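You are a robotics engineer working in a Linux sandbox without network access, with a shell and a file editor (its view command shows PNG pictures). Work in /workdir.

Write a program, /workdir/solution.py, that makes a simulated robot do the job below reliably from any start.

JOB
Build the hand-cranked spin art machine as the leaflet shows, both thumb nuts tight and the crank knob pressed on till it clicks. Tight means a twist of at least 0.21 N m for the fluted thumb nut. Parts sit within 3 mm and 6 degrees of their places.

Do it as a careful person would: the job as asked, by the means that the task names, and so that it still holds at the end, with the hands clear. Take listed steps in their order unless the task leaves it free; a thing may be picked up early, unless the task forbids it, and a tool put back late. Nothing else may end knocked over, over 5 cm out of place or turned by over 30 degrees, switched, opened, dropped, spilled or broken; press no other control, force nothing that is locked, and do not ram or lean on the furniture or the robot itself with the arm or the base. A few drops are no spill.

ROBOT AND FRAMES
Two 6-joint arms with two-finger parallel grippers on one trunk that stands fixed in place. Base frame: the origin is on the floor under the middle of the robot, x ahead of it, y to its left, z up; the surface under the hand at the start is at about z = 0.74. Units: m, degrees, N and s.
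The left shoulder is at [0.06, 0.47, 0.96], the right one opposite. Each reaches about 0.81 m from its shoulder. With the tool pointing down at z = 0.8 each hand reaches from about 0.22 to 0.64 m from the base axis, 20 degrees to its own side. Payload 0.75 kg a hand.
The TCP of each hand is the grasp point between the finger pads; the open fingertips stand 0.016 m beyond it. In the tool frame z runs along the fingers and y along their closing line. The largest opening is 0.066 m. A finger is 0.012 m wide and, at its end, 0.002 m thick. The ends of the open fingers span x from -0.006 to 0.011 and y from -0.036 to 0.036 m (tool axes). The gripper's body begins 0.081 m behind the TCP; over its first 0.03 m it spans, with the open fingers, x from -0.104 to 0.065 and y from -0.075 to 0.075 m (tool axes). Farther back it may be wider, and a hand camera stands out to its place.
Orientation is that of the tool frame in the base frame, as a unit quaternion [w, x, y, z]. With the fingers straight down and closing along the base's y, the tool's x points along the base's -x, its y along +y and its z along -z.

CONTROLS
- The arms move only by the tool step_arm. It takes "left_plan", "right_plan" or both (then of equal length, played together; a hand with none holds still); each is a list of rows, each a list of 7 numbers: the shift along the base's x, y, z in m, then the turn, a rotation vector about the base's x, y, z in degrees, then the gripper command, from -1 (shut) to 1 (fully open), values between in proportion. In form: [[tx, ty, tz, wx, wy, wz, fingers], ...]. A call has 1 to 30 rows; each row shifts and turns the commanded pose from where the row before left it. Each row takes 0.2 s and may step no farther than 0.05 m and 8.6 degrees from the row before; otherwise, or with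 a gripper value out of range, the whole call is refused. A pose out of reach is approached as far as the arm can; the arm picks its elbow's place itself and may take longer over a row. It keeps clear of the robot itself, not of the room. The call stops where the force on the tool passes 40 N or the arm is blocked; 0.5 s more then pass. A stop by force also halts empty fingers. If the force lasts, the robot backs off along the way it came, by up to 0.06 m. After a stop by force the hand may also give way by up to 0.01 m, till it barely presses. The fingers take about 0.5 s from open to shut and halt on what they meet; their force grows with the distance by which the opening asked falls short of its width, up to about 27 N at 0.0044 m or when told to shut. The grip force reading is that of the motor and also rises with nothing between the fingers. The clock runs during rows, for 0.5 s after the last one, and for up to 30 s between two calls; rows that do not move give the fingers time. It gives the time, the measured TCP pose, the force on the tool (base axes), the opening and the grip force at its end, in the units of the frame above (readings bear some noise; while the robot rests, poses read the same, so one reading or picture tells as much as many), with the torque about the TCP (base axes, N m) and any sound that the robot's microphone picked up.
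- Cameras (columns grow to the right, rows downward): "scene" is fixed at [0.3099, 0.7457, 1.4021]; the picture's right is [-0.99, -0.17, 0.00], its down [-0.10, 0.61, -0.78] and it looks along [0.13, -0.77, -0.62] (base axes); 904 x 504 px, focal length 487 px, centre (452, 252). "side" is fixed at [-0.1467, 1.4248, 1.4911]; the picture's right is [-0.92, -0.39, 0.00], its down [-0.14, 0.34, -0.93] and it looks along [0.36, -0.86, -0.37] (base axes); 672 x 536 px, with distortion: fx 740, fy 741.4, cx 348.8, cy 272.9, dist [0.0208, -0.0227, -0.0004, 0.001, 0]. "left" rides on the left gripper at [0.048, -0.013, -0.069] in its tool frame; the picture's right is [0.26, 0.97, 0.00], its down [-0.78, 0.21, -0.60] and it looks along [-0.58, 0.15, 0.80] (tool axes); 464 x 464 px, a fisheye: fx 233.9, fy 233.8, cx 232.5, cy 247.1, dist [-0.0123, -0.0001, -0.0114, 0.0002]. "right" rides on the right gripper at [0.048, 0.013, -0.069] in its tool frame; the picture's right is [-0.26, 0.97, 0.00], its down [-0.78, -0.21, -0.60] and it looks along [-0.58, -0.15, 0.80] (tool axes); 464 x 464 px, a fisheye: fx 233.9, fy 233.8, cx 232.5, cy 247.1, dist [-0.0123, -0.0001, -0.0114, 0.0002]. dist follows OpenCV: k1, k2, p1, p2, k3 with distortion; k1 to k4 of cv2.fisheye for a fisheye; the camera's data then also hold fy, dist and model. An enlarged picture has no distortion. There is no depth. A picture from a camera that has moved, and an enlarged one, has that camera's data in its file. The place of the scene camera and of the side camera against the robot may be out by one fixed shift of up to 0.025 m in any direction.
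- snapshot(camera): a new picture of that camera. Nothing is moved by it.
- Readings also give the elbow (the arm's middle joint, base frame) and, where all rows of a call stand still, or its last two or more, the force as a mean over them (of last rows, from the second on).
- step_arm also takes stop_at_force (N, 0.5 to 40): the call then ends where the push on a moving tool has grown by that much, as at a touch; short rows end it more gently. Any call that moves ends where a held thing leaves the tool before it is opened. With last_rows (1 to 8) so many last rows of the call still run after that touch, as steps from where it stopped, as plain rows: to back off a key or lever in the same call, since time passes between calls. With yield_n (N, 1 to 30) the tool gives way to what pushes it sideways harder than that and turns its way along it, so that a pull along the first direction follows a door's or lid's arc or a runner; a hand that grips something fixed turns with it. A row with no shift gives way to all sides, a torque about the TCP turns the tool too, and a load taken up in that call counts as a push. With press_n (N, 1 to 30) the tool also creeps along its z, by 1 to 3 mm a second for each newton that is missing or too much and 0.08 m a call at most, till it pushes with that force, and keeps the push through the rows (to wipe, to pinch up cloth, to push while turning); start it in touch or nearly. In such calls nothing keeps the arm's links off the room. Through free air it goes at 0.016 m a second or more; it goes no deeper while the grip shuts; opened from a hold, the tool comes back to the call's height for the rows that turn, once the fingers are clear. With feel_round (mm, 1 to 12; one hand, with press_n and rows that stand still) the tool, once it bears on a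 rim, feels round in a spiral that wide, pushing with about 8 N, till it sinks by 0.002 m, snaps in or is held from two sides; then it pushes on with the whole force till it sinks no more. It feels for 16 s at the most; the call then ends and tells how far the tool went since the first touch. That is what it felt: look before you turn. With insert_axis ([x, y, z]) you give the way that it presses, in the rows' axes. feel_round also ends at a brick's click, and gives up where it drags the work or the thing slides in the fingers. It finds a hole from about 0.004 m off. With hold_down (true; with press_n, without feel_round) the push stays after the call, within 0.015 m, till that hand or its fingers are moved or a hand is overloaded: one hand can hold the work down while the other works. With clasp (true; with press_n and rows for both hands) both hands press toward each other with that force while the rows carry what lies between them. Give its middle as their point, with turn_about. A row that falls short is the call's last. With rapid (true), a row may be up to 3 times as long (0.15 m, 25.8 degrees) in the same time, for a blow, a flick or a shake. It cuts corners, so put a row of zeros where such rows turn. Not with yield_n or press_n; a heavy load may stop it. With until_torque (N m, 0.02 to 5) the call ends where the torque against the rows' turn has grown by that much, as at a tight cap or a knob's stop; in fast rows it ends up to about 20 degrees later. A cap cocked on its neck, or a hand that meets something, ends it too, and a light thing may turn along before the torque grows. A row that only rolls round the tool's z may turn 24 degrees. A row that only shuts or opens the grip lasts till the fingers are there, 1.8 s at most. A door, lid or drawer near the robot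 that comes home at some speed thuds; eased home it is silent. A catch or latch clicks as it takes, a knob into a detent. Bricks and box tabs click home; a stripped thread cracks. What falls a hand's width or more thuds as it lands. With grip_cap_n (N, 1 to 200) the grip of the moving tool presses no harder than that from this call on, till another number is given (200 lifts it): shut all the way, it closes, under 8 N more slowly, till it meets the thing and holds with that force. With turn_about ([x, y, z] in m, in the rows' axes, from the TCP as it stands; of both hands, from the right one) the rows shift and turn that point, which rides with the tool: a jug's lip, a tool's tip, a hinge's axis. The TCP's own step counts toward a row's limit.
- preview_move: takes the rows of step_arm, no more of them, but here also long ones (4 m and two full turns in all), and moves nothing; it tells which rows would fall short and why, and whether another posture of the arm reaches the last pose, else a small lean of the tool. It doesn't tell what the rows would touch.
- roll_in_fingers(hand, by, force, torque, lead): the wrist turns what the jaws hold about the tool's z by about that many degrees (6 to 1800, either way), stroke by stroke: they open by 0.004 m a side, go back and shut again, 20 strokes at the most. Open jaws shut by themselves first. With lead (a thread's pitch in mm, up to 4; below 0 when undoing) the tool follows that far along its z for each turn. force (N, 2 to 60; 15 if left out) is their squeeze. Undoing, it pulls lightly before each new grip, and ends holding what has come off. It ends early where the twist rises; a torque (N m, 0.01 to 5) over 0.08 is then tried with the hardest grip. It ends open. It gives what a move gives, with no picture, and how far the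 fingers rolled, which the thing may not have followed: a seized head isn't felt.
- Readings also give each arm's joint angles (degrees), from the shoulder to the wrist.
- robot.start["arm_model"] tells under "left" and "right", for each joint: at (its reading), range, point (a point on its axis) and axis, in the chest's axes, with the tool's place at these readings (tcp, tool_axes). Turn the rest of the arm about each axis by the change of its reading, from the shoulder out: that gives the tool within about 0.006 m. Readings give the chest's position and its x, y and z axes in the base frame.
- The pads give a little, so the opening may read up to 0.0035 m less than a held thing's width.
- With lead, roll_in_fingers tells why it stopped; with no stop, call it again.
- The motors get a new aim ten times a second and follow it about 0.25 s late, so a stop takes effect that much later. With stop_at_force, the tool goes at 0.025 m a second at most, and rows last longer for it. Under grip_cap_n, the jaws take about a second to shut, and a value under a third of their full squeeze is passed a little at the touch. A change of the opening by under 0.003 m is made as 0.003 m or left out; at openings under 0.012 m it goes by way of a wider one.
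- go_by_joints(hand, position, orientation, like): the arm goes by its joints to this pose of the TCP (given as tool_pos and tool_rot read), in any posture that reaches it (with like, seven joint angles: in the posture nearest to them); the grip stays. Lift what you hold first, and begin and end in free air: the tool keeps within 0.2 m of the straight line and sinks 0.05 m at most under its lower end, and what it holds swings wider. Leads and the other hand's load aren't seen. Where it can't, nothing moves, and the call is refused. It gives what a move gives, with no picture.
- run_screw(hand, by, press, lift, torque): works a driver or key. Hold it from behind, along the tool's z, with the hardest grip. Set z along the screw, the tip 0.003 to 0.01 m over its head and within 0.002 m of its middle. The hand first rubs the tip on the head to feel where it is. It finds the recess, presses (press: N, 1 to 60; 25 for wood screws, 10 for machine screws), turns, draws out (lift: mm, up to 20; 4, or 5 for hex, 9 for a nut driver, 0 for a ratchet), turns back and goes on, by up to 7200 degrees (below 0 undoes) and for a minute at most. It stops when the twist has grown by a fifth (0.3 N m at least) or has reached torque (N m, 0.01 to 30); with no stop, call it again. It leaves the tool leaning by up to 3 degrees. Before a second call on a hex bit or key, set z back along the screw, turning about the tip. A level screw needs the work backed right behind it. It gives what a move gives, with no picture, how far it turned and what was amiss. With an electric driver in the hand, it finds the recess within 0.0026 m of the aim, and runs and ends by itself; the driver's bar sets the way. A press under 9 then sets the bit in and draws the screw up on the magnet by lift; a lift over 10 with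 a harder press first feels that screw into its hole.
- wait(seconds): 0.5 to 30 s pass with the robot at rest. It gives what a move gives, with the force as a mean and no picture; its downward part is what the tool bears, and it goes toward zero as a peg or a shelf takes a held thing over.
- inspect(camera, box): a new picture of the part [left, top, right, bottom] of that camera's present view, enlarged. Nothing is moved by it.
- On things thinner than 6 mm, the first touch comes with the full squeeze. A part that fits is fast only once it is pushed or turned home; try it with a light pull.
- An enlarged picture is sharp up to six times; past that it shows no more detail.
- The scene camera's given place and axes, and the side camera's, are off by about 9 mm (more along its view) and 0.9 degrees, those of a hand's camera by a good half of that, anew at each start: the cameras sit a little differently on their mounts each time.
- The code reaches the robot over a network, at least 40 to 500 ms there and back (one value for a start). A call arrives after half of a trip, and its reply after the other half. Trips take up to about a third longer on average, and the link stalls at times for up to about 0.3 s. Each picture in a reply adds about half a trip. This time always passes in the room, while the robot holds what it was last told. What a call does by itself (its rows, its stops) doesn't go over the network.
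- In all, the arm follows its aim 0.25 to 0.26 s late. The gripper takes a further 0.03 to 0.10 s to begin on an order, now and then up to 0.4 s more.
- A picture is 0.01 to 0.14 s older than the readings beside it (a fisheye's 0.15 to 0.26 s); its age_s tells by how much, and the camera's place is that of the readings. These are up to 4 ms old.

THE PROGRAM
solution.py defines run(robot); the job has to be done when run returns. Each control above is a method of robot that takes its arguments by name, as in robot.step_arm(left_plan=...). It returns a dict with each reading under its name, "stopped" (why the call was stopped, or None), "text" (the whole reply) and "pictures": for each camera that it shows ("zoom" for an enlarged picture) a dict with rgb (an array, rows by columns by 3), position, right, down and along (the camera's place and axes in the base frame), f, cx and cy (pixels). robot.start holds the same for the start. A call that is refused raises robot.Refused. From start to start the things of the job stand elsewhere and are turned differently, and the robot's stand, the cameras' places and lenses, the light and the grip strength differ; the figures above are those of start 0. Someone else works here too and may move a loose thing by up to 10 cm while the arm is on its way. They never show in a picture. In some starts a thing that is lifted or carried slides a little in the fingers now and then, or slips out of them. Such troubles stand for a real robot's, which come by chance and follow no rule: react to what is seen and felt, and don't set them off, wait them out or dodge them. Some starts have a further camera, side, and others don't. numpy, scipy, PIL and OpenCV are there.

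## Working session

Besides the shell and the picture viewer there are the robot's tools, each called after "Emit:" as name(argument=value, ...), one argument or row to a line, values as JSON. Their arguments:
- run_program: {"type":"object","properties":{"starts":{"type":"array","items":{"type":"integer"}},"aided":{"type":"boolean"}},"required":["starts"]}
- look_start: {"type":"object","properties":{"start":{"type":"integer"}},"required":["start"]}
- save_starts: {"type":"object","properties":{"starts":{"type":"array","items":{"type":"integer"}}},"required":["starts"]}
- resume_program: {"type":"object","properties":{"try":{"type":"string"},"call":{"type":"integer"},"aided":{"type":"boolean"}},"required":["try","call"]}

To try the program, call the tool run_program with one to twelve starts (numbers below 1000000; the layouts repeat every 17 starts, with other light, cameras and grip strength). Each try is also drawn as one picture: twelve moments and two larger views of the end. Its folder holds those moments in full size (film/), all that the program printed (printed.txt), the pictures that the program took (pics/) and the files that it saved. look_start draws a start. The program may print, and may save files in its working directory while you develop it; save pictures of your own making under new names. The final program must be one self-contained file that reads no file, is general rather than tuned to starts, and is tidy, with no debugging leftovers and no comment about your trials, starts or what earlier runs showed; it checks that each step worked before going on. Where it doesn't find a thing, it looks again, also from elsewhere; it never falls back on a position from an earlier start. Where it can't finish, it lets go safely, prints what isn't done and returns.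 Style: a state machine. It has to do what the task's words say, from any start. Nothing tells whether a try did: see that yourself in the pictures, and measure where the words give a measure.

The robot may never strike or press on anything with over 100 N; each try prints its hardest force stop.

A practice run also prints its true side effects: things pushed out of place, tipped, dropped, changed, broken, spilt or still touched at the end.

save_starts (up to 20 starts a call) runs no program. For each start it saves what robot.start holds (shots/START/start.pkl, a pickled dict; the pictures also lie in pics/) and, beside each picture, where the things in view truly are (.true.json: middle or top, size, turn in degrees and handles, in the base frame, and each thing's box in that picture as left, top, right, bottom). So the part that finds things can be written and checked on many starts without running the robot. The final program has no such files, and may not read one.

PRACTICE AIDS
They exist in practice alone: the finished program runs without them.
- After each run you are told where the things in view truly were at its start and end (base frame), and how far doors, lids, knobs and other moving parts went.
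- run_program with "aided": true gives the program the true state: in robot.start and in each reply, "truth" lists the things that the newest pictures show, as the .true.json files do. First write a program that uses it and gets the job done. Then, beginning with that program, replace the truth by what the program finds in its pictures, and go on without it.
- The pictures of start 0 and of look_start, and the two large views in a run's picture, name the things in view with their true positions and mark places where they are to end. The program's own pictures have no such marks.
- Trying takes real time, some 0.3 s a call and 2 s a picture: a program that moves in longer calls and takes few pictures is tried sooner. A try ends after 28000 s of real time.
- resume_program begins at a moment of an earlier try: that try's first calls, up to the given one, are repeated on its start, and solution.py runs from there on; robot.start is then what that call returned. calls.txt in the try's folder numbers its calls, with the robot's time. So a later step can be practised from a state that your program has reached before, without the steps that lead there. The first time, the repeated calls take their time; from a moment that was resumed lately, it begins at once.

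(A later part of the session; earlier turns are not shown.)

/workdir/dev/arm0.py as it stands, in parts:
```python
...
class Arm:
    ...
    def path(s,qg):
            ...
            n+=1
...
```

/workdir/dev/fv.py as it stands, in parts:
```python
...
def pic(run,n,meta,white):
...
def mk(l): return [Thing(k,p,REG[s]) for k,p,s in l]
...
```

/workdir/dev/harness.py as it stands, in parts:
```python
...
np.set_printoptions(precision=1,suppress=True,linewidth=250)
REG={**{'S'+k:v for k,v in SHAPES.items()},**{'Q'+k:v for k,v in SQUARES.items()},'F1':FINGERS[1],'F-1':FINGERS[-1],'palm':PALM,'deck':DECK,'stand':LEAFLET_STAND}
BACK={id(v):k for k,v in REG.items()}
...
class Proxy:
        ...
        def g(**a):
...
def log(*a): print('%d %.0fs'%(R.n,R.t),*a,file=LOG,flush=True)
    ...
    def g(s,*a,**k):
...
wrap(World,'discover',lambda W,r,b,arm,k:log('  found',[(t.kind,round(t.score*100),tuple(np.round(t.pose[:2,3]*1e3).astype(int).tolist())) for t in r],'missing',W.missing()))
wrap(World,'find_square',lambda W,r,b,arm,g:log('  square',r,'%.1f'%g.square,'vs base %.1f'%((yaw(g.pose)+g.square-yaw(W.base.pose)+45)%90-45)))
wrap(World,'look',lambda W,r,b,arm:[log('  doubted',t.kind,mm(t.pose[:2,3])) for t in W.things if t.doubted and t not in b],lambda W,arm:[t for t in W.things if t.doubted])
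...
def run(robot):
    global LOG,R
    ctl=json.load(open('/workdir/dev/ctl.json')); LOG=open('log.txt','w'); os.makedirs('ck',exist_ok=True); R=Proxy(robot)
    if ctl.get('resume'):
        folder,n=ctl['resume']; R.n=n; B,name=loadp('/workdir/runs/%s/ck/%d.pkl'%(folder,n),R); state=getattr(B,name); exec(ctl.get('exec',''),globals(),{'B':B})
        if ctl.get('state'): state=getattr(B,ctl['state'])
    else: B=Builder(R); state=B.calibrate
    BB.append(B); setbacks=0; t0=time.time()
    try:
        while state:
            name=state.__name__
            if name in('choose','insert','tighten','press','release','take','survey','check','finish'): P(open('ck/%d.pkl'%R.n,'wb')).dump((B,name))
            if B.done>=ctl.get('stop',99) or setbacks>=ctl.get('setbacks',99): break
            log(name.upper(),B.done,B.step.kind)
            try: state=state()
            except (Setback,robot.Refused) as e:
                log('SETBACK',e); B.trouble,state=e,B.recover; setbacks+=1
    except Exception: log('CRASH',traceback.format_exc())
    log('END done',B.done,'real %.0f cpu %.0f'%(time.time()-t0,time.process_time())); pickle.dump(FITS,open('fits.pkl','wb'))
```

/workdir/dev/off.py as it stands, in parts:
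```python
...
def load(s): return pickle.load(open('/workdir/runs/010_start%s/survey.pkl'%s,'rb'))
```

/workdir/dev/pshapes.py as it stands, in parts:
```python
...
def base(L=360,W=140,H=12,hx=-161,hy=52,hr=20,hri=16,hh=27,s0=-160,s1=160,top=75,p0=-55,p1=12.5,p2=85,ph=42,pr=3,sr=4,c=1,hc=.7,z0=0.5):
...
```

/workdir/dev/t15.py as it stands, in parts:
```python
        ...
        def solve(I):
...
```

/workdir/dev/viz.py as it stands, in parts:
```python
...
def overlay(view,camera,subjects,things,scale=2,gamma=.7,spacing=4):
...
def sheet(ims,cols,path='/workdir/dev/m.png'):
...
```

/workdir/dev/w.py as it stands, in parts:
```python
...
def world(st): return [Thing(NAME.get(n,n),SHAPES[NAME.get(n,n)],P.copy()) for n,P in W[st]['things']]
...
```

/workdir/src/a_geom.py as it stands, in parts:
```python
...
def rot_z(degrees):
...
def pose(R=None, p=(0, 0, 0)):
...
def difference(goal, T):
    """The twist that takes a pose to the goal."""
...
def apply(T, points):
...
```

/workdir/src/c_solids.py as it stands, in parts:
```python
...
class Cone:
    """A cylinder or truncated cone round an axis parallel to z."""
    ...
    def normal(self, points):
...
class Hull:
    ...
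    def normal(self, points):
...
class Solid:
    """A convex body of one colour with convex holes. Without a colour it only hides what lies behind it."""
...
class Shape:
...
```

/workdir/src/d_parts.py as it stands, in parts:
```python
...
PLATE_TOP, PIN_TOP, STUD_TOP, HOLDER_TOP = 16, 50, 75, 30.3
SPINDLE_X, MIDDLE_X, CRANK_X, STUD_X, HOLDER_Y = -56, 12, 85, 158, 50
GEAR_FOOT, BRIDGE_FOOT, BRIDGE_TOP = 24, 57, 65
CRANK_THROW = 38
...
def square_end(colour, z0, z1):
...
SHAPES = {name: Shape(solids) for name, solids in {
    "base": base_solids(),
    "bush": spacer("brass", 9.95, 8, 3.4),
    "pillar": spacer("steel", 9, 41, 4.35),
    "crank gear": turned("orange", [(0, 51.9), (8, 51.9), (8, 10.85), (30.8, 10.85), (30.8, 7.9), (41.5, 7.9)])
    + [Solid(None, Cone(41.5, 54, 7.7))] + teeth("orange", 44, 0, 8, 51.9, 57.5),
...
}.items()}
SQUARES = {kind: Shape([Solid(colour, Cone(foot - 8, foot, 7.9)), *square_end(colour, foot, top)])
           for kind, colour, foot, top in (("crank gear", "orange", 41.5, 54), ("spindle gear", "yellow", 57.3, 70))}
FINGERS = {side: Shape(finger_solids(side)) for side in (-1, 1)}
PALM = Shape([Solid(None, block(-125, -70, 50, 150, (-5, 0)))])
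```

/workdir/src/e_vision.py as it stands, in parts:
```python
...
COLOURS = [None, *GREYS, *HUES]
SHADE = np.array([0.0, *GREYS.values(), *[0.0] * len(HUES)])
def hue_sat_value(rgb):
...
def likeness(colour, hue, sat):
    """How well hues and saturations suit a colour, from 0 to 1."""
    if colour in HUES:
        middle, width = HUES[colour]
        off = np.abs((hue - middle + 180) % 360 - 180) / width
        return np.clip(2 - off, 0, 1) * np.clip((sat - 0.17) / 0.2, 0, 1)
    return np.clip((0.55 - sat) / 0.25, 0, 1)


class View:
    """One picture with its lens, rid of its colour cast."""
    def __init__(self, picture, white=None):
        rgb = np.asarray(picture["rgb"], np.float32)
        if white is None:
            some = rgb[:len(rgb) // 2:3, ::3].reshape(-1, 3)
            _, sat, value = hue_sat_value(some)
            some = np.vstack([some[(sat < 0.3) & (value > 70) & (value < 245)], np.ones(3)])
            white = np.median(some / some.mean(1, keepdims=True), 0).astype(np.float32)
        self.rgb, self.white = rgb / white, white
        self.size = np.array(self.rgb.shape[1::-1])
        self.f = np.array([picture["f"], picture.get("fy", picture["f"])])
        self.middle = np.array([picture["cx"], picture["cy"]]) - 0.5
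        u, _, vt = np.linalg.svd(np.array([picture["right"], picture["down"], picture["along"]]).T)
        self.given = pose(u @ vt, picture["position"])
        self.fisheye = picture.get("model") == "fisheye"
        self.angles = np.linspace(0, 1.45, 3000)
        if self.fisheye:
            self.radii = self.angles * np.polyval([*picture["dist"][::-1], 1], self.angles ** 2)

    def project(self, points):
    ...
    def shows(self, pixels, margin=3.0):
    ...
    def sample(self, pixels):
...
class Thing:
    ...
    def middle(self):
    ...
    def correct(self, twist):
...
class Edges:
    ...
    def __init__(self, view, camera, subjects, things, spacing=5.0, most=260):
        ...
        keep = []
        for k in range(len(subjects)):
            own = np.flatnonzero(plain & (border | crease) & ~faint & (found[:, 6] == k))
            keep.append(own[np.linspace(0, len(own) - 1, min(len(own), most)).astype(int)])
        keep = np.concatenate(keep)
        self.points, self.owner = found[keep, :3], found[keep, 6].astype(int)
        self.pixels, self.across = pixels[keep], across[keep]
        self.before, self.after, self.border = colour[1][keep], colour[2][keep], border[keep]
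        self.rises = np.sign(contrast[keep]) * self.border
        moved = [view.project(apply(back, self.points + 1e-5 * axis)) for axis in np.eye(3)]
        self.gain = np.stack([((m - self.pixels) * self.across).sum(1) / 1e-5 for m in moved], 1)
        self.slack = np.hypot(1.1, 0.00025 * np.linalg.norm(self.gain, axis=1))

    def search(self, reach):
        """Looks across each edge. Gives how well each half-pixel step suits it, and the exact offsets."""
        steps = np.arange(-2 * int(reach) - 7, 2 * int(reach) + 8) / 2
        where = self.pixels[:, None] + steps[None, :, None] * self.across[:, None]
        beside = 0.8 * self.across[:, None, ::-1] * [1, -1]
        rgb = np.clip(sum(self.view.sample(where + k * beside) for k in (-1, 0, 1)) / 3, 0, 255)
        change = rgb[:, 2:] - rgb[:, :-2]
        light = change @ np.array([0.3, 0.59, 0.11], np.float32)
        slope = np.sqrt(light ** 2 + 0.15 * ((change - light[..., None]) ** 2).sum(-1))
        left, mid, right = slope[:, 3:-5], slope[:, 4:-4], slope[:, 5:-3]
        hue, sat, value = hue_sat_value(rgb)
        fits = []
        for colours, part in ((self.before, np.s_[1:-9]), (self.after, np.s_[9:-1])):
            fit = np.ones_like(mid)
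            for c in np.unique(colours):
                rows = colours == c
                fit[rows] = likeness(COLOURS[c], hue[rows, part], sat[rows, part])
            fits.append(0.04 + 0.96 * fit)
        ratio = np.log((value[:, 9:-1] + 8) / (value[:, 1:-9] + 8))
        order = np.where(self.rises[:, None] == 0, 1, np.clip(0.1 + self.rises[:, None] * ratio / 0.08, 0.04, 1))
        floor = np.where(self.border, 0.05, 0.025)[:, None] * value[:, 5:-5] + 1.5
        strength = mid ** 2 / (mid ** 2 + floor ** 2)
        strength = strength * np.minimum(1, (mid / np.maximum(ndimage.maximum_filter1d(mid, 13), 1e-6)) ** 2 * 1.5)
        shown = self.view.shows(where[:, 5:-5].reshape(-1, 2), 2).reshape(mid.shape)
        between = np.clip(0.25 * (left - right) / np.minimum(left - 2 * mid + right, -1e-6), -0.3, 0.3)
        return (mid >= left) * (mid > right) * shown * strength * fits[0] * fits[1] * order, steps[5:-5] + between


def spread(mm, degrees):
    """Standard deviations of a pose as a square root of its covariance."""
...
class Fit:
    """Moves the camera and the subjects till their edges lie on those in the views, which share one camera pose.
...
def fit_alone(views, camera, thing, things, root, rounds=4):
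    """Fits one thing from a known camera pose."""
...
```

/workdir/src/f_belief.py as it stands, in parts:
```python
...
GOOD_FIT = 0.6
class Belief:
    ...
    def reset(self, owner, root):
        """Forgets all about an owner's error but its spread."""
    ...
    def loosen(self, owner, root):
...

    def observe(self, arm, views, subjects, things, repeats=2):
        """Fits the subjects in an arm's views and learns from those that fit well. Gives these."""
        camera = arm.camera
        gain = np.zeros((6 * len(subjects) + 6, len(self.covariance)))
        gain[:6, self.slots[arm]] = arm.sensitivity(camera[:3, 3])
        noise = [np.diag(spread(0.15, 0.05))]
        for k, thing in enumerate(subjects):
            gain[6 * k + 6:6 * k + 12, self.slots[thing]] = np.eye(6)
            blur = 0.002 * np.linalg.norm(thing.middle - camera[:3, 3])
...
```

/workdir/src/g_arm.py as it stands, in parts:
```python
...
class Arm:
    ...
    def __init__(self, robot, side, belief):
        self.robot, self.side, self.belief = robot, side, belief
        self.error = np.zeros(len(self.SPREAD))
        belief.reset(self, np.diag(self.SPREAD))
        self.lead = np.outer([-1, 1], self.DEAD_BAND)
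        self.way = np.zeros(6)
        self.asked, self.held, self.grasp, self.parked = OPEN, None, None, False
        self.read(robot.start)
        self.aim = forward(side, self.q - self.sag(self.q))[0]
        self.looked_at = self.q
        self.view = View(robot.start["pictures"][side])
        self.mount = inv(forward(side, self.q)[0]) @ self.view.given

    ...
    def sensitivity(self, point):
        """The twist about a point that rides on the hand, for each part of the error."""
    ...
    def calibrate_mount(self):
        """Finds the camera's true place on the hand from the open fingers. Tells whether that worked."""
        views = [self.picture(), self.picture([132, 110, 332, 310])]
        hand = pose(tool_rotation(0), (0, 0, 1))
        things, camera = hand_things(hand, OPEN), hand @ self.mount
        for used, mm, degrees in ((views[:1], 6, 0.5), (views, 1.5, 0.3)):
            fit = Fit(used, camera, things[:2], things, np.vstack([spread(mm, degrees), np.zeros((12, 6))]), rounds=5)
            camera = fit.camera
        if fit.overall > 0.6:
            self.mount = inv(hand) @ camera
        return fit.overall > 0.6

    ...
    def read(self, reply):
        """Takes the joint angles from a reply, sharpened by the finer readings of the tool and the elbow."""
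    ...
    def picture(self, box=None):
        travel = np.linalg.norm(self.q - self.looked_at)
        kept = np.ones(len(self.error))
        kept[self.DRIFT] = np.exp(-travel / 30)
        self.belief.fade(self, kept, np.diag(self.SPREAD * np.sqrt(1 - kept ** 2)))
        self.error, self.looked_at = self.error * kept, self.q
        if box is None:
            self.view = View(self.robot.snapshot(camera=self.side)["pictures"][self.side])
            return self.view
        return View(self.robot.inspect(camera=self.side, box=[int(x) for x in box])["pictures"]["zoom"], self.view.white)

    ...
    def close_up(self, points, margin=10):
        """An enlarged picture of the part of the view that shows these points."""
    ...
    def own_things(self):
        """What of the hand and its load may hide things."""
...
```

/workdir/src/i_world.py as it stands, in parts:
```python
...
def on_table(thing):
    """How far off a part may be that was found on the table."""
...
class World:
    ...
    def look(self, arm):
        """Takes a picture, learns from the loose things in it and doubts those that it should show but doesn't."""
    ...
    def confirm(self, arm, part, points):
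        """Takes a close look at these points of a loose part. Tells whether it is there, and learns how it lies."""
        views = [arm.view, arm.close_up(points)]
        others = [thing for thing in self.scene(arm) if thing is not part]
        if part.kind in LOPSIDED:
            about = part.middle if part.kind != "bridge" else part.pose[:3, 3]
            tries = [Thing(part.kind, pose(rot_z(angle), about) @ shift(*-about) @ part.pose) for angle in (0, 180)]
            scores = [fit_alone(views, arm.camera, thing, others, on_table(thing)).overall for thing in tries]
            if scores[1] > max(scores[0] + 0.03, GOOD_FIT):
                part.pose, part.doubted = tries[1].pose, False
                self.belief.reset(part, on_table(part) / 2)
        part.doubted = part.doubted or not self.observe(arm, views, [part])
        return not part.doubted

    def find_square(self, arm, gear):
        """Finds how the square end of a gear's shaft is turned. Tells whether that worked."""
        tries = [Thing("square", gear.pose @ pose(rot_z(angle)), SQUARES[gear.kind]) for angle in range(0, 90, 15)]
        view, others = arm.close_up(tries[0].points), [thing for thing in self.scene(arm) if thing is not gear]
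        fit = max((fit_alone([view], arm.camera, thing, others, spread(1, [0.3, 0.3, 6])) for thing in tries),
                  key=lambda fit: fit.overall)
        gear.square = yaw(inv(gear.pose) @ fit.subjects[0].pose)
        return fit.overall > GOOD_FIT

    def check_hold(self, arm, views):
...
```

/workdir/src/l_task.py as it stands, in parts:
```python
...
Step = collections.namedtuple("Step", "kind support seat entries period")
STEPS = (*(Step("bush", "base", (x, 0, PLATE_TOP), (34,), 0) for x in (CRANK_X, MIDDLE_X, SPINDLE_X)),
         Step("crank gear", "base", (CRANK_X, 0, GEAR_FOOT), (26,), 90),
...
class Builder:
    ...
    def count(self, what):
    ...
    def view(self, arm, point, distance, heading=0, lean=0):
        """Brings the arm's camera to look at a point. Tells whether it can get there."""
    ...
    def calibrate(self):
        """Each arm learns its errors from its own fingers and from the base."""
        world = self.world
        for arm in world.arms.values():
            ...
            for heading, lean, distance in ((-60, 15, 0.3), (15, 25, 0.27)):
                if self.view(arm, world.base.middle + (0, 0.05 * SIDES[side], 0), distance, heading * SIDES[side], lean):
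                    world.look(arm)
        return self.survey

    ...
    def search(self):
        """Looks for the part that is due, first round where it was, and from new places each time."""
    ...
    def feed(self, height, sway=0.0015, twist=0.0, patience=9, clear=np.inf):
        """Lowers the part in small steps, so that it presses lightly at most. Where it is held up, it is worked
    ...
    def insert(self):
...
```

```bash
cd /workdir; export OMP_NUM_THREADS=1; cat > dev/t36.py <<'EOF'
import sys; sys.path.insert(0,'/workdir/dev')
from fv import *
np.set_printoptions(precision=2)
F=pickle.load(open('runs/012_start11/fits.pkl','rb')); f=[f for f in F if f['n']==20][0]; V=pic('012_start11',*f['views'][0])
row=V.rgb[55:70,190:214].mean(0); print(row.mean(1).round().astype(int)); print(np.log(row[:,2]/row[:,0]))
import json
for s in range(17):
    d=pickle.load(open('shots/%d/start.pkl'%s,'rb')); out=[]
    for cam in('left','right'):
        v=View(d['pictures'][cam]); tr=json.load(open(glob.glob('shots/%d/pics/*%s.true.json'%(s,cam))[0])); tr=tr['things'] if isinstance(tr,dict) else tr
        b=[t for t in tr if 'base' in t['name']]
        if not b: continue
        T=pose(rot_z(b[0]['yaw']),(*b[0]['centre'][:2],.756)) if 'yaw' in b[0] else None
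        if T is None: print(b[0]); break
        pts=apply(T,[(x,y,0) for x in np.arange(-.12,.15,.02) for y in(-.04,.04)]); px=v.project(apply(inv(v.given),pts)); px=px[v.shows(px)&(px[:,1]<200)]
        if len(px)>3: c=np.median(v.sample(px[None])[0],0); out.append('%s v%.0f b/r %.2f'%(cam[0],c.mean(),np.log(c[2]/c[0])))
    print(s,out)
EOF
python3 dev/t36.py 2>&1 | head -24
```

```text
[122 119 118 113 106  96  84  67  56  50  48  46  44  41  44  52  56  58  57  56  55  56  55  55]
[ 0.   -0.   -0.   -0.01  0.   -0.    0.01 -0.01 -0.02 -0.03 -0.03 -0.04 -0.03  0.04  0.12  0.19  0.2   0.21  0.22  0.22  0.24  0.24  0.24  0.24]
0 ['l v71 b/r 0.10', 'r v83 b/r 0.15']
1 ['l v84 b/r 0.13', 'r v90 b/r 0.16']
2 ['l v72 b/r 0.14', 'r v64 b/r 0.16']
3 ['l v67 b/r 0.13', 'r v23 b/r -0.04']
4 ['l v65 b/r 0.16', 'r v68 b/r 0.14']
5 ['l v53 b/r 0.12']
6 ['l v63 b/r 0.13', 'r v73 b/r 0.16']
7 ['l v68 b/r 0.16', 'r v89 b/r 0.16']
8 ['l v85 b/r 0.11', 'r v69 b/r 0.16']
9 ['l v68 b/r 0.13', 'r v75 b/r 0.13']
10 ['l v73 b/r 0.15', 'r v68 b/r 0.16']
11 ['l v72 b/r 0.14', 'r v58 b/r 0.18']
12 ['l v88 b/r 0.13', 'r v71 b/r 0.15']
13 ['l v60 b/r 0.17', 'r v71 b/r 0.17']
14 ['l v89 b/r 0.15', 'r v57 b/r 0.17']
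15 ['l v74 b/r 0.14', 'r v75 b/r 0.18']
16 ['l v71 b/r 0.14', 'r v68 b/r 0.15']
```

```bash
cd /workdir; export OMP_NUM_THREADS=1; grep -n "likeness" src/*.py | cut -c1-150; python3 - <<'EOF'
p='src/e_vision.py'; s=open(p).read()
s=s.replace('''    return np.clip((0.55 - sat) / 0.25, 0, 1)
''','''    bluish = np.clip(sat * np.cos(np.radians(hue - 225)) / 0.06, 0.1, 1) if colour == "slate" else 1
    return np.clip((0.55 - sat) / 0.25, 0, 1) * bluish
''')
open(p,'w').write(s)
EOF
python3 dev/t35.py | cut -d' ' -f1,2,6- 
```

```text
src/e_vision.py:20:def likeness(colour, hue, sat):
src/e_vision.py:183:                fit[rows] = likeness(COLOURS[c], hue[rows, part], sat[rows, part])
src/h_find.py:68:            mask, alike = likeness(colour, self.hue, self.sat) > 0.5, [colour, "orange" if colour == "brass" else colour]
8 L 740.04] -90.8 0.83 -> 0.84 base moves [ 0.01 -0.11  0.    0.04  0.04 -0.02] 260
11 L 740.04] -90.9 0.85 -> 0.86 base moves [-0.05 -0.15  0.02 -0.01  0.08 -0.07] 251
14 L 740.04] -90.5 0.84 -> 0.85 base moves [ 0.17 -0.25  0.05  0.02  0.23  0.05] 260
20 R 740.04] -91.0 0.70 -> 0.81 base moves [ 0.11  6.49 -1.54  0.13  0.08 -0.07] 260
23 R 740.04] -89.9 0.62 -> 0.68 base moves [-0.61  0.85  0.63  0.14 -0.05  0.22] 260
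26 R 740.03] -90.0 0.54 -> 0.89 base moves [ 0.53  6.77 -0.04  0.25  0.23  0.11] 259
29 R 740.03] -89.5 0.59 -> 0.79 base moves [ 0.51  6.85 -1.85  0.07  0.06  0.36] 259
48 R 740.13] -89.4 0.70 -> 0.81 base moves [-0.16  6.19  0.08  0.32  0.07  0.3 ] 99
53 L 740.17] -89.5 0.83 -> 0.85 base moves [ 0.82  0.29 -0.18 -0.1   0.06 -0.04] 257
57 L 740.12] -89.4 0.61 -> 0.66 base moves [ 3.32 -0.93 -0.92  0.26 -0.08  1.08] 124
63 L 47.76 740.22] -89.6 0.85 -> 0.88 base moves [ 1.25 -0.15 -2.24  0.18  0.03 -0.05] 132
66 L 740.22] -89.7 0.92 -> 0.93 base moves [-0.02  0.37 -0.22 -0.24 -0.   -0.18] 110
83 R 740.11] -89.7 0.84 -> 0.85 base moves [-0.2   0.18  0.18 -0.02  0.02 -0.01] 271
116 L 740.07] -89.8 0.39 -> 0.38 base moves [ 0.03  0.84  0.16  0.    0.23 -0.02] 267
151 L 740.07] -89.7 0.48 -> 0.49 base moves [-0.05  0.05  0.05  0.05  0.   -0.  ] 276
186 R 740.1 ] -89.7 0.70 -> 0.85 base moves [-0.11  3.11 -0.2  -0.05 -0.02  0.08] 367
214 R 740.09] -89.7 0.69 -> 0.82 base moves [-0.07  3.18 -0.32 -0.09  0.06  0.03] 360
238 R 740.14] -89.7 0.66 -> 0.80 base moves [-0.01  3.6  -0.03 -0.01 -0.07  0.01] 430
338 R 740.15] -89.7 0.56 -> 0.72 base moves [ 0.12  5.03 -0.52  0.23  0.11 -0.01] 259
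381 R 740.31] -89.7 0.41 -> 0.58 base moves [ 0.04  4.61  0.95  0.35 -0.06  0.14] 177
415 R 740.37] -89.7 0.31 -> 0.50 base moves [ 0.69  5.98  0.37  0.38  0.2  -0.29] 160
492 L 49.61 740.36] -89.7 0.44 -> 0.47 base moves [ 3.42  2.63 -0.51 -0.51 -0.29 -0.71] 180
```

```bash
cd /workdir; export OMP_NUM_THREADS=1; python3 - <<'EOF'
p='src/e_vision.py'; s=open(p).read()
s=s.replace('''    bluish = np.clip(sat * np.cos(np.radians(hue - 225)) / 0.06, 0.1, 1) if colour == "slate" else 1
    return np.clip((0.55 - sat) / 0.25, 0, 1) * bluish
''','''    return np.clip((0.55 - sat) / 0.25, 0, 1)
''')
s=s.replace('''        self.rises = np.sign(contrast[keep]) * self.border
''','''        self.rises = np.sign(contrast[keep]) * self.border
        self.cools = np.diff(colour[1:3, keep] == COLOURS.index("slate"), axis=0)[0] * -self.rises * \\
            (SHADE[colour[1:3, keep]].max(0) >= 1)
''')
s=s.replace('''        floor = np.where(''','''        blue = np.log((rgb[..., 2] + 8) / (rgb[..., 0] + 8))
        cooler = np.clip(self.cools[:, None] * (blue[:, 9:-1] - blue[:, 1:-9]) / 0.06, 0.1, 1)
        order = np.where(self.cools[:, None] == 0, order, cooler * (0.6 + 0.4 * order))
        floor = np.where(''')
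open(p,'w').write(s)
EOF
python3 dev/t35.py | cut -d' ' -f1,2,6-; python3 - <<'EOF'
import sys; sys.path.insert(0,'/workdir/dev')
from fv import *
np.set_printoptions(precision=2)
F=pickle.load(open('runs/017_start11/fits.pkl','rb')); seen=set()
for f in F:
    n,m,w=f['views'][0]
    if n in seen or n>230 or m.get('model')!='fisheye': continue
    seen.add(n); v=pic('017_start11',n,m,np.ones(3,np.float32)); x=v.rgb[:230].reshape(-1,3); h,s,val=hue_sat_value(x); x=x[(s<.3)&(val<245)]; b=x[x.mean(1)>np.percentile(x.mean(1),85)].mean(0)
    print(n,'%.2f/%.2f/%d'%(np.log(w[2]/w[0]),np.log(b[2]/b[0]),b.mean()),end='; ')
EOF
```

```text
8 L 740.04] -90.8 0.85 -> 0.86 base moves [-0.   -0.08  0.07  0.05  0.05 -0.02] 260
11 L 740.04] -90.9 0.89 -> 0.90 base moves [-0.08 -0.08  0.17 -0.02  0.06 -0.08] 250
14 L 740.04] -90.5 0.84 -> 0.85 base moves [-0.01 -0.26  0.23  0.05  0.24  0.06] 260
20 R 740.04] -91.0 0.71 -> 0.85 base moves [ 0.15  7.05 -1.92  0.11  0.09 -0.09] 259
23 R 740.04] -89.9 0.63 -> 0.86 base moves [-0.05  7.92 -1.76 -0.    0.09  0.1 ] 260
26 R 740.03] -90.0 0.54 -> 0.88 base moves [ 0.52  6.79 -0.03  0.23  0.22  0.11] 260
29 R 740.03] -89.5 0.60 -> 0.83 base moves [ 0.69  7.21 -1.99  0.12  0.1   0.33] 260
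48 R 740.13] -89.4 0.70 -> 0.84 base moves [-0.18  6.14 -0.03  0.31  0.02  0.33] 99
53 L 740.17] -89.5 0.88 -> 0.89 base moves [ 0.73  0.41 -0.01 -0.09  0.05 -0.03] 257
57 L 740.12] -89.4 0.66 -> 0.74 base moves [-1.67 -0.01 -0.94 -0.23  0.15 -0.47] 119
63 L 47.76 740.22] -89.6 0.93 -> 0.93 base moves [ 1.22 -0.08 -2.18  0.18  0.03 -0.04] 132
66 L 740.22] -89.7 0.91 -> 0.92 base moves [ 0.01  0.16 -0.42 -0.28  0.03 -0.16] 112
83 R 740.11] -89.7 0.90 -> 0.91 base moves [-0.2   0.18  0.18 -0.03  0.02 -0.01] 271
116 L 740.07] -89.8 0.93 -> 0.94 base moves [-0.1   0.03  0.16  0.03  0.02  0.04] 266
151 L 740.07] -89.7 0.96 -> 0.97 base moves [-0.06  0.04  0.04  0.05  0.03 -0.01] 276
186 R 740.1 ] -89.7 0.68 -> 0.88 base moves [-0.11  3.27 -0.22 -0.01 -0.14  0.08] 363
214 R 740.09] -89.7 0.68 -> 0.86 base moves [-0.07  3.31 -0.36 -0.06 -0.03  0.03] 366
238 R 740.14] -89.7 0.65 -> 0.83 base moves [-0.01  3.61  0.03  0.01 -0.08  0.  ] 428
338 R 740.15] -89.7 0.60 -> 0.84 base moves [ 0.08  5.51 -0.84  0.28  0.1  -0.01] 260
381 R 740.31] -89.7 0.43 -> 0.74 base moves [-0.09  5.34  1.83  0.65 -0.06  0.14] 176
415 R 740.37] -89.7 0.46 -> 0.75 base moves [ 0.27  6.34  0.77  0.67  0.26 -0.21] 159
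492 L 49.61 740.36] -89.7 0.60 -> 0.64 base moves [-0.29  0.58  0.45  0.34 -0.07 -0.04] 174
82 -0.13/-0.19/159; 95 -0.06/-0.19/165; 99 -0.19/-0.18/187; 104 -0.19/-0.19/184; 111 -0.19/-0.19/190; 115 -0.05/-0.19/157; 131 -0.06/-0.19/154; 135 -0.20/-0.18/182; 139 -0.21/-0.19/159; 146 -0.20/-0.19/175; 150 -0.05/-0.19/162; 163 -0.06/-0.19/159; 168 -0.11/-0.10/123; 174 -0.11/-0.09/133; 181 -0.11/-0.10/123; 185 -0.09/-0.09/136; 213 -0.09/-0.09/141; 220 -0.09/-0.08/129; 225 -0.09/-0.09/133; 
```

```bash
cd /workdir; export OMP_NUM_THREADS=1; python3 - <<'EOF'
p='src/f_belief.py'; s=open(p).read()
a=s.index('    def observe(')
s=s[:a]+'''    def predict(self, arm, subjects):
        """How the camera and the subjects move with the errors, and the root of their covariance."""
        eye = arm.camera[:3, 3]
        gain = np.zeros((6 * len(subjects) + 6, len(self.covariance)))
        gain[:6, self.slots[arm]] = arm.sensitivity(eye)
        noise = [np.diag(spread(0.15, 0.05))]
        for k, thing in enumerate(subjects):
            gain[6 * k + 6:6 * k + 12, self.slots[thing]] = np.eye(6)
            blur = 0.002 * np.linalg.norm(thing.middle - eye)
            noise.append(np.repeat([blur, blur / thing.shape.radius], 3))
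        return gain, np.linalg.cholesky(gain @ self.covariance @ gain.T + np.diag(np.concatenate(noise) ** 2))

    @staticmethod
    def best_fit(arm, views, subjects, things, root):
        before, fits = [thing.pose for thing in subjects], []
        for start in np.vstack([np.zeros(root.shape[1]), np.random.default_rng(0).normal(0, 0.7, (4, root.shape[1]))]):
            fits.append(Fit(views, arm.camera, subjects, things, root, 6, start, arm.own_things()))
            for thing, at in zip(subjects, before):
                thing.pose = at
            if fits[-1].overall > 0.82 or fits[0].sway < 5:
                break
        return max(fits, key=lambda fit: fit.overall)

    def observe(self, arm, views, subjects, things, repeats=2):
        """Fits the subjects in an arm's views and learns from those that fit well. Gives these."""
        camera = arm.camera
        gain, root = self.predict(arm, subjects)
        fit = self.best_fit(arm, views, subjects, things, root)
        if repeats and subjects[0].kind == "base" and fit.overall < 0.88:
            freer = np.hstack([root, np.eye(len(root), 6) @ spread(3, 0.8)])
            if self.best_fit(arm, views, subjects, things, freer).overall > max(fit.overall + 0.05, GOOD_FIT):
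                self.loosen(arm, np.diag(0.4 * arm.SPREAD))
                return self.observe(arm, views, subjects, things, repeats - 1)
        for thing, support in zip(subjects, fit.support):
            thing.score = support
        good = [thing for thing, count in zip(subjects, fit.count)
                if thing.score > GOOD_FIT + 0.12 * (fit.sway > 12) and count >= 12]
        if len(good) < len(subjects):
            return self.observe(arm, views, good, things, repeats) if good else []
        link = np.linalg.solve(root, gain @ self.covariance).T
        for owner, slot in self.slots.items():
            owner.correct(link[slot] @ fit.value)
        if repeats and np.linalg.norm(difference(fit.camera, camera)[3:]) > np.radians(1.2):
            return self.observe(arm, views, subjects, things, repeats - 1)
        self.covariance -= link @ (np.eye(len(root)) - fit.covariance) @ link.T
        self.covariance = (self.covariance + self.covariance.T) / 2
        return subjects
'''
open(p,'w').write(s)

p='src/e_vision.py'; s=open(p).read()
s=s.replace('''            some = np.vstack([some[(sat < 0.3) & (value > 70) & (value < 245)], np.ones(3)])
''','''            some = np.vstack([some[(sat < 0.3) & (value > 70) & (value < 245)], np.ones(3)])
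            some = some[some.mean(1) >= np.percentile(some.mean(1), 60)]
''')
open(p,'w').write(s)

p='src/g_arm.py'; s=open(p).read()
s=s.replace('''        views = [self.picture(), self.picture([132, 110, 332, 310])]
''','''        self.white = None
        views = [self.picture(), self.picture([132, 110, 332, 310])]
''')
s=s.replace('''            self.view = View(self.robot.snapshot(camera=self.side)["pictures"][self.side])
            return self.view''','''            self.view = View(self.robot.snapshot(camera=self.side)["pictures"][self.side], self.white)
            self.white = self.view.white
            return self.view''')
s=s.replace('["zoom"], self.view.white)','["zoom"], self.white)')
s=s.replace('''        self.view = View(robot.start["pictures"][side])
''','''        self.view, self.white = View(robot.start["pictures"][side]), None
''')
open(p,'w').write(s)

p='src/d_parts.py'; s=open(p).read()
s=s.replace("GEAR_FOOT, BRIDGE_FOOT, BRIDGE_TOP = 24, 57, 65","BUSH_FOOT, GEAR_FOOT, BRIDGE_FOOT, BRIDGE_TOP = 17, 25, 57, 65")
open(p,'w').write(s)
p='src/l_task.py'; s=open(p).read()
s=s.replace('(x, 0, PLATE_TOP), (34,), 0)','(x, 0, BUSH_FOOT), (33,), 0)').replace('(26,)','(25,)')
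open(p,'w').write(s)
EOF
cat > dev/t37.py <<'EOF'
import sys; sys.path.insert(0,'/workdir/dev')
from fv import *
run='017_start11'; F=pickle.load(open('runs/%s/fits.pkl'%run,'rb')); f=[f for f in F if f['n']==214 and f['tag']=='alone'][0]
V=[pic(run,*v) for v in f['views']]; g=mk(f['sub'])[0]; th=mk(f['things']); ims=[]
fits=[fit_alone(V[1:],f['camera'],Thing('square',g.pose@pose(rot_z(a)),SQUARES[g.kind]),th,spread(1,[.3,.3,6])) for a in range(0,90,15)]
print([(round(x.overall,2),round(yaw(inv(g.pose)@x.subjects[0].pose))) for x in fits]); b=max(fits,key=lambda x:x.overall)
c=V[1].project(apply(inv(f['camera']),b.subjects[0].middle[None]))[0].astype(int)*5
for s in([],b.subjects): ims.append(overlay(V[1],f['camera'],s,th+b.subjects,scale=5,gamma=.8,spacing=3)[c[1]-280:c[1]+280,c[0]-280:c[0]+280])
sheet(ims,2)
EOF
python3 dev/t37.py
```

```text
[(np.float64(0.29), 0), (np.float64(0.29), 3), (np.float64(0.16), 33), (np.float64(0.17), 45), (np.float64(0.21), 58), (np.float64(0.28), 87)]
```

View /workdir/dev/m.png

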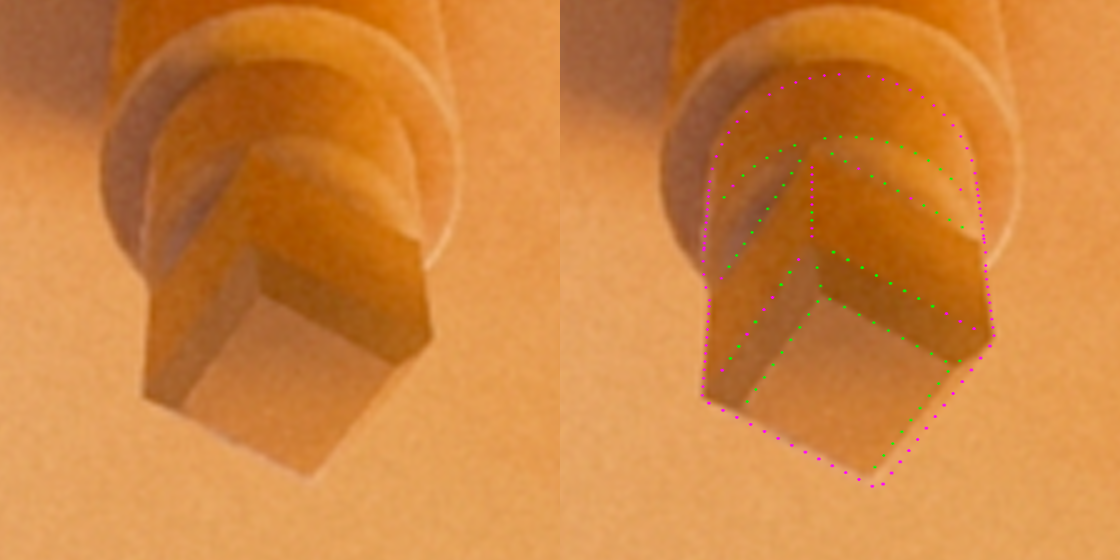

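```bash
cd /workdir; export OMP_NUM_THREADS=1; python3 - <<'EOF'
p='src/d_parts.py'; s=open(p).read()
s=s.replace('''SQUARES = {kind: Shape([Solid(colour, Cone(foot - 8, foot, 7.9)), *square_end(colour, foot, top)])
           for kind, colour, foot, top in (("crank gear", "orange", 41.5, 54), ("spindle gear", "yellow", 57.3, 70))}
''','''SQUARES = {"crank gear": Shape(square_end("orange", 41.5, 54)), "spindle gear": Shape(square_end("yellow", 57.3, 70))}
UNDER_SQUARES = {kind: Shape([solid for solid in SHAPES[kind].solids if solid.colour]) for kind in SQUARES}
''')
open(p,'w').write(s)
p='src/i_world.py'; s=open(p).read()
s=s.replace('''        fit = max((fit_alone([view], arm.camera, thing, others, spread(1, [0.3, 0.3, 6])) for thing in tries),''','''        others.append(Thing(gear.kind, gear.pose, UNDER_SQUARES[gear.kind]))
        fit = max((fit_alone([view], arm.camera, thing, others, spread(1, [0.3, 0.3, 6])) for thing in tries),''')
s=s.replace('''        gear.square = yaw(inv(gear.pose) @ fit.subjects[0].pose)
        return fit.overall > GOOD_FIT
''','''        gear.square, gear.square_score = yaw(inv(gear.pose) @ fit.subjects[0].pose), fit.overall
        return fit.overall > 0.45
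''')
s=s.replace('''        part.doubted = part.doubted or not self.observe(arm, views, [part])
        return not part.doubted
''','''        near, far = Thing(part.kind, part.pose), Thing(part.kind, part.pose)
        stays = fit_alone(views, arm.camera, near, others, on_table(part) / 4).overall
        if fit_alone(views, arm.camera, far, others, on_table(part)).overall > max(stays + 0.05, GOOD_FIT):
            part.pose, part.doubted = far.pose, False
            self.belief.reset(part, on_table(part) / 2)
        part.doubted = part.doubted or not self.observe(arm, views, [part])
        return not part.doubted
''')
open(p,'w').write(s)
p='dev/harness.py'; s=open(p).read()
s=s.replace("'F1':FINGERS[1]","**{'U'+k:v for k,v in UNDER_SQUARES.items()},'F1':FINGERS[1]")
s=s.replace("log('  square',r,","log('  square',r,'%.2f'%g.square_score,")
s=s.replace("            if B.done>=ctl.get('stop',99) or","            if B.done>=ctl.get('stop',99) or B.tries['search']>=ctl.get('searches',9) or")
open(p,'w').write(s)
p='src/l_task.py'; s=open(p).read()
s=s.replace('''                if self.view(arm, world.base.middle + (0, 0.05 * SIDES[side], 0), distance, heading * SIDES[side], lean):
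                    world.look(arm)
''','''                if self.view(arm, world.base.middle + (0, 0.05 * SIDES[side], 0), distance, heading * SIDES[side], lean):
                    world.observe(arm, [arm.picture(), arm.close_up(world.base.points)], [world.base])
''')
open(p,'w').write(s)
EOF
cat > dev/lg.py <<'EOF'
"""lg.py RUNGLOB [-v from to]: compact view of logs"""
import sys,glob,re,os
a=sys.argv[1:]
for f in sorted(glob.glob('/workdir/runs/%s*/log.txt'%a[0])):
    L=open(f).read().split('\n')
    if len(a)>1:
        lo,hi=int(a[1]),int(a[2])
        for l in L:
            m=re.match(r'(\d+) ',l)
            if l and (not m or lo<=int(m[1])<=hi) and (len(a)<4 or re.search(a[3],l)): print(re.sub(r' +',' ',re.sub(r'^(\d+) \d+s',r'\1',l)).replace('[ ','[').replace('-0. ','0 ').replace(' 0. ',' 0 ')[:int(os.environ.get('W',200))])
        continue
    out=[]; last=None
    for l in L:
        m=re.match(r'(\d+) (\d+)s (.*)',l)
        if not m:
            if l.strip(): out.append('\n   '+l[:200])
            continue
        n,t,x=int(m[1]),int(m[2]),m[3].strip()
        if x.startswith('CHOOSE'):
            d=int(x.split()[1])
            if d!=last: out.append('|%d@%d'%(d,n)); last=d
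        elif x.startswith(('SETBACK','REFUSED','CRASH','END')): out.append('\n   %d(%ds) %s\n  '%(n,t,x[:110]))
        elif x.startswith('!') and 'roll_in' not in x: out.append('\n   %d %s\n  '%(n,x[:130]))
        elif x.startswith(('SEARCH','TOW','SET_DOWN')): out.append(x.split()[0].lower())
        elif x.startswith('feed') and x.count('(')>9: out.append('feed%d@%d'%(x.count('('),n))
        elif x.startswith('hold False'): out.append('nohold@%d'%n)
    print(f.split('/')[-2],re.sub(r'\n\s*\n','\n',' '.join(out)).rstrip())
EOF
python3 dev/lg.py 017; echo '{"stop":9,"setbacks":3,"searches":2}' > dev/ctl.json
```

```text
017_start11 |1@96 |2@132 |3@164 feed12@199 
   214(263s) SETBACK the crank gear is not in its seat
   feed11@251 
   263(315s) SETBACK the crank gear is not in its seat
   feed21@311 feed15@327 
   332(390s) SETBACK the crank gear is not in its seat
   search search search search search search 
   511(738s) SETBACK the crank gear is not to be found
   511(738s) END done 3 real 657 cpu 42
```

Emit:
run_program(
  starts=[11,5,1],
)

```text
start 11: the program ran to its end; ended at 511 s after 410 calls; force stops 0; side effects: none; picture: runs/018_start11/film.png
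truly, at the start (base frame, m): spin art base middle [0.384, 0.05, 0.777], turned -90.0 degrees; brass bush middle [0.283, 0.197, 0.744], turned 15.0 degrees; brass bush middle [0.212, 0.079, 0.744], turned -7.0 degrees; brass bush middle [0.272, 0.075, 0.744], turned -125.0 degrees; crank gear middle [0.546, -0.234, 0.767], turned -84.0 degrees; double gear middle [0.397, -0.319, 0.755], turned -89.0 degrees; spindle gear middle [0.482, -0.413, 0.775], turned 108.0 degrees; spacer pillar middle [0.225, 0.022, 0.76], turned 27.0 degrees; spacer pillar middle [0.347, -0.228, 0.76], turned -146.0 degrees; bridge bar middle [0.543, 0.051, 0.75], turned -89.0 degrees; spin paint bottle middle [0.234, -0.479, 0.784], turned -9.0 degrees; spin paint bottle middle [0.563, -0.414, 0.784], turned 140.0 degrees; splash bowl middle [0.327, 0.381, 0.766], turned -87.0 degrees; canvas cradle middle [0.356, -0.505, 0.752], turned 21.0 degrees; mini canvas middle [0.275, -0.339, 0.748], turned 44.0 degrees; guard ring middle [0.558, 0.433, 0.748], turned 66.0 degrees
truly, at the end (base frame, m): spin art base middle [0.384, 0.05, 0.777], turned -90.0 degrees; brass bush middle [0.385, 0.038, 0.761], turned -13.0 degrees; brass bush middle [0.384, 0.107, 0.761], turned 132.0 degrees; brass bush middle [0.384, -0.035, 0.761], turned -95.0 degrees; crank gear middle [0.384, -0.035, 0.792], turned -91.0 degrees; double gear middle [0.384, 0.038, 0.78], turned -38.0 degrees; spindle gear middle [0.384, 0.106, 0.8], turned 95.0 degrees; spacer pillar middle [0.384, 0.208, 0.777], turned 86.0 degrees; spacer pillar middle [0.384, -0.108, 0.777], turned -145.0 degrees; bridge bar middle [0.385, 0.05, 0.808], turned -90.0 degrees; spin paint bottle middle [0.234, -0.479, 0.784], turned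 -9.0 degrees; spin paint bottle middle [0.563, -0.414, 0.784], turned 140.0 degrees; splash bowl middle [0.327, 0.381, 0.766], turned -87.0 degrees; canvas cradle middle [0.356, -0.505, 0.752], turned 21.0 degrees; mini canvas middle [0.275, -0.339, 0.748], turned 44.0 degrees; guard ring middle [0.558, 0.433, 0.748], turned 66.0 degrees

start 5: the program ran to its end; ended at 541 s after 455 calls; force stops 0; side effects: none; picture: runs/018_start5/film.png
truly, at the start (base frame, m): spin art base middle [0.474, -0.011, 0.777], turned -88.0 degrees; brass bush middle [0.355, 0.011, 0.744], turned 89.0 degrees; brass bush middle [0.392, 0.235, 0.744], turned -23.0 degrees; brass bush middle [0.348, -0.183, 0.744], turned -168.0 degrees; crank gear middle [0.618, -0.28, 0.767], turned -74.0 degrees; double gear middle [0.48, -0.498, 0.755], turned 85.0 degrees; spindle gear middle [0.376, -0.505, 0.775], turned -138.0 degrees; spacer pillar middle [0.288, -0.286, 0.76], turned 117.0 degrees; spacer pillar middle [0.309, 0.02, 0.76], turned -116.0 degrees; bridge bar middle [0.606, -0.009, 0.75], turned -90.0 degrees; spin paint bottle middle [0.601, -0.425, 0.784], turned 25.0 degrees; spin paint bottle middle [0.34, -0.276, 0.784], turned 103.0 degrees; splash bowl middle [0.407, 0.383, 0.766], turned -73.0 degrees; canvas cradle middle [0.468, -0.267, 0.752], turned 3.0 degrees; mini canvas middle [0.37, -0.362, 0.748], turned 11.0 degrees; guard ring middle [0.715, 0.391, 0.748], turned 94.0 degrees
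truly, at the end (base frame, m): spin art base middle [0.474, -0.011, 0.777], turned -88.0 degrees; brass bush middle [0.475, -0.024, 0.761], turned -28.0 degrees; brass bush middle [0.472, 0.044, 0.761], turned -67.0 degrees; brass bush middle [0.476, -0.097, 0.761], turned -61.0 degrees; crank gear middle [0.477, -0.097, 0.792], turned 3.0 degrees; double gear middle [0.474, -0.024, 0.78], turned 141.0 degrees; spindle gear middle [0.472, 0.044, 0.8], turned -176.0 degrees; spacer pillar middle [0.468, 0.147, 0.777], turned 151.0 degrees; spacer pillar middle [0.479, -0.169, 0.777], turned -179.0 degrees; bridge bar middle [0.474, -0.011, 0.808], turned -88.0 degrees; spin paint bottle middle [0.601, -0.425, 0.784], turned 25.0 degrees; spin paint bottle middle [0.34, -0.276, 0.784], turned 103.0 degrees; splash bowl middle [0.407, 0.383, 0.766], turned -73.0 degrees; canvas cradle middle [0.468, -0.267, 0.752], turned 3.0 degrees; mini canvas middle [0.37, -0.362, 0.748], turned 11.0 degrees; guard ring middle [0.715, 0.391, 0.748], turned 94.0 degrees

start 1: the program ran to its end; ended at 650 s after 465 calls; force stops 0; side effects: none; picture: runs/018_start1/film.png
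truly, at the start (base frame, m): spin art base middle [0.418, 0.028, 0.777], turned -92.0 degrees; brass bush middle [0.243, 0.215, 0.744], turned 22.0 degrees; brass bush middle [0.284, 0.185, 0.744], turned -76.0 degrees; brass bush middle [0.258, -0.032, 0.744], turned -64.0 degrees; crank gear middle [0.546, -0.265, 0.767], turned -89.0 degrees; double gear middle [0.368, -0.459, 0.755], turned 32.0 degrees; spindle gear middle [0.591, -0.405, 0.775], turned -146.0 degrees; spacer pillar middle [0.259, -0.15, 0.76], turned 1.0 degrees; spacer pillar middle [0.267, 0.095, 0.76], turned 73.0 degrees; bridge bar middle [0.584, 0.013, 0.75], turned -86.0 degrees; spin paint bottle middle [0.275, -0.241, 0.784], turned 12.0 degrees; spin paint bottle middle [0.451, -0.327, 0.784], turned 86.0 degrees; splash bowl middle [0.34, 0.352, 0.766], turned -168.0 degrees; canvas cradle middle [0.368, -0.261, 0.752], turned -6.0 degrees; mini canvas middle [0.293, -0.344, 0.748], turned -2.0 degrees; guard ring middle [0.624, 0.423, 0.748], turned -110.0 degrees
truly, at the end (base frame, m): spin art base middle [0.418, 0.028, 0.777], turned -92.0 degrees; brass bush middle [0.419, 0.084, 0.761], turned 134.0 degrees; brass bush middle [0.417, 0.016, 0.761], turned -93.0 degrees; brass bush middle [0.415, -0.056, 0.761], turned -172.0 degrees; crank gear middle [0.415, -0.057, 0.792], turned -93.0 degrees; double gear middle [0.417, 0.016, 0.78], turned 142.0 degrees; spindle gear middle [0.419, 0.084, 0.8], turned -92.0 degrees; spacer pillar middle [0.412, -0.13, 0.777], turned 76.0 degrees; spacer pillar middle [0.423, 0.186, 0.777], turned 72.0 degrees; bridge bar middle [0.417, 0.029, 0.808], turned -92.0 degrees; spin paint bottle middle [0.275, -0.241, 0.784], turned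 12.0 degrees; spin paint bottle middle [0.451, -0.327, 0.784], turned 86.0 degrees; splash bowl middle [0.34, 0.352, 0.766], turned -168.0 degrees; canvas cradle middle [0.368, -0.261, 0.752], turned -6.0 degrees; mini canvas middle [0.293, -0.344, 0.748], turned -2.0 degrees; guard ring middle [0.624, 0.423, 0.748], turned -110.0 degrees
```

```bash
cd /workdir; python3 dev/lg.py 018
```

```text
018_start1 |0@106 |1@144 |2@177 feed12@210 |3@218 |4@261 |5@295 feed11@334 |6@347 |7@382 |8@414 
   465(649s) END done 9 real 801 cpu 48
018_start11 |0@66 |1@104 |2@142 feed10@172 |3@178 |4@217 |5@253 |6@288 |7@322 |8@359 
   410(511s) END done 9 real 650 cpu 47
018_start5 |0@73 |1@108 |2@142 |3@179 |4@212 feed10@247 |5@252 feed10@294 |6@299 feed12@333 |7@339 set_down feed10@403 |8@409 
   455(540s) END done 9 real 709 cpu 55
```

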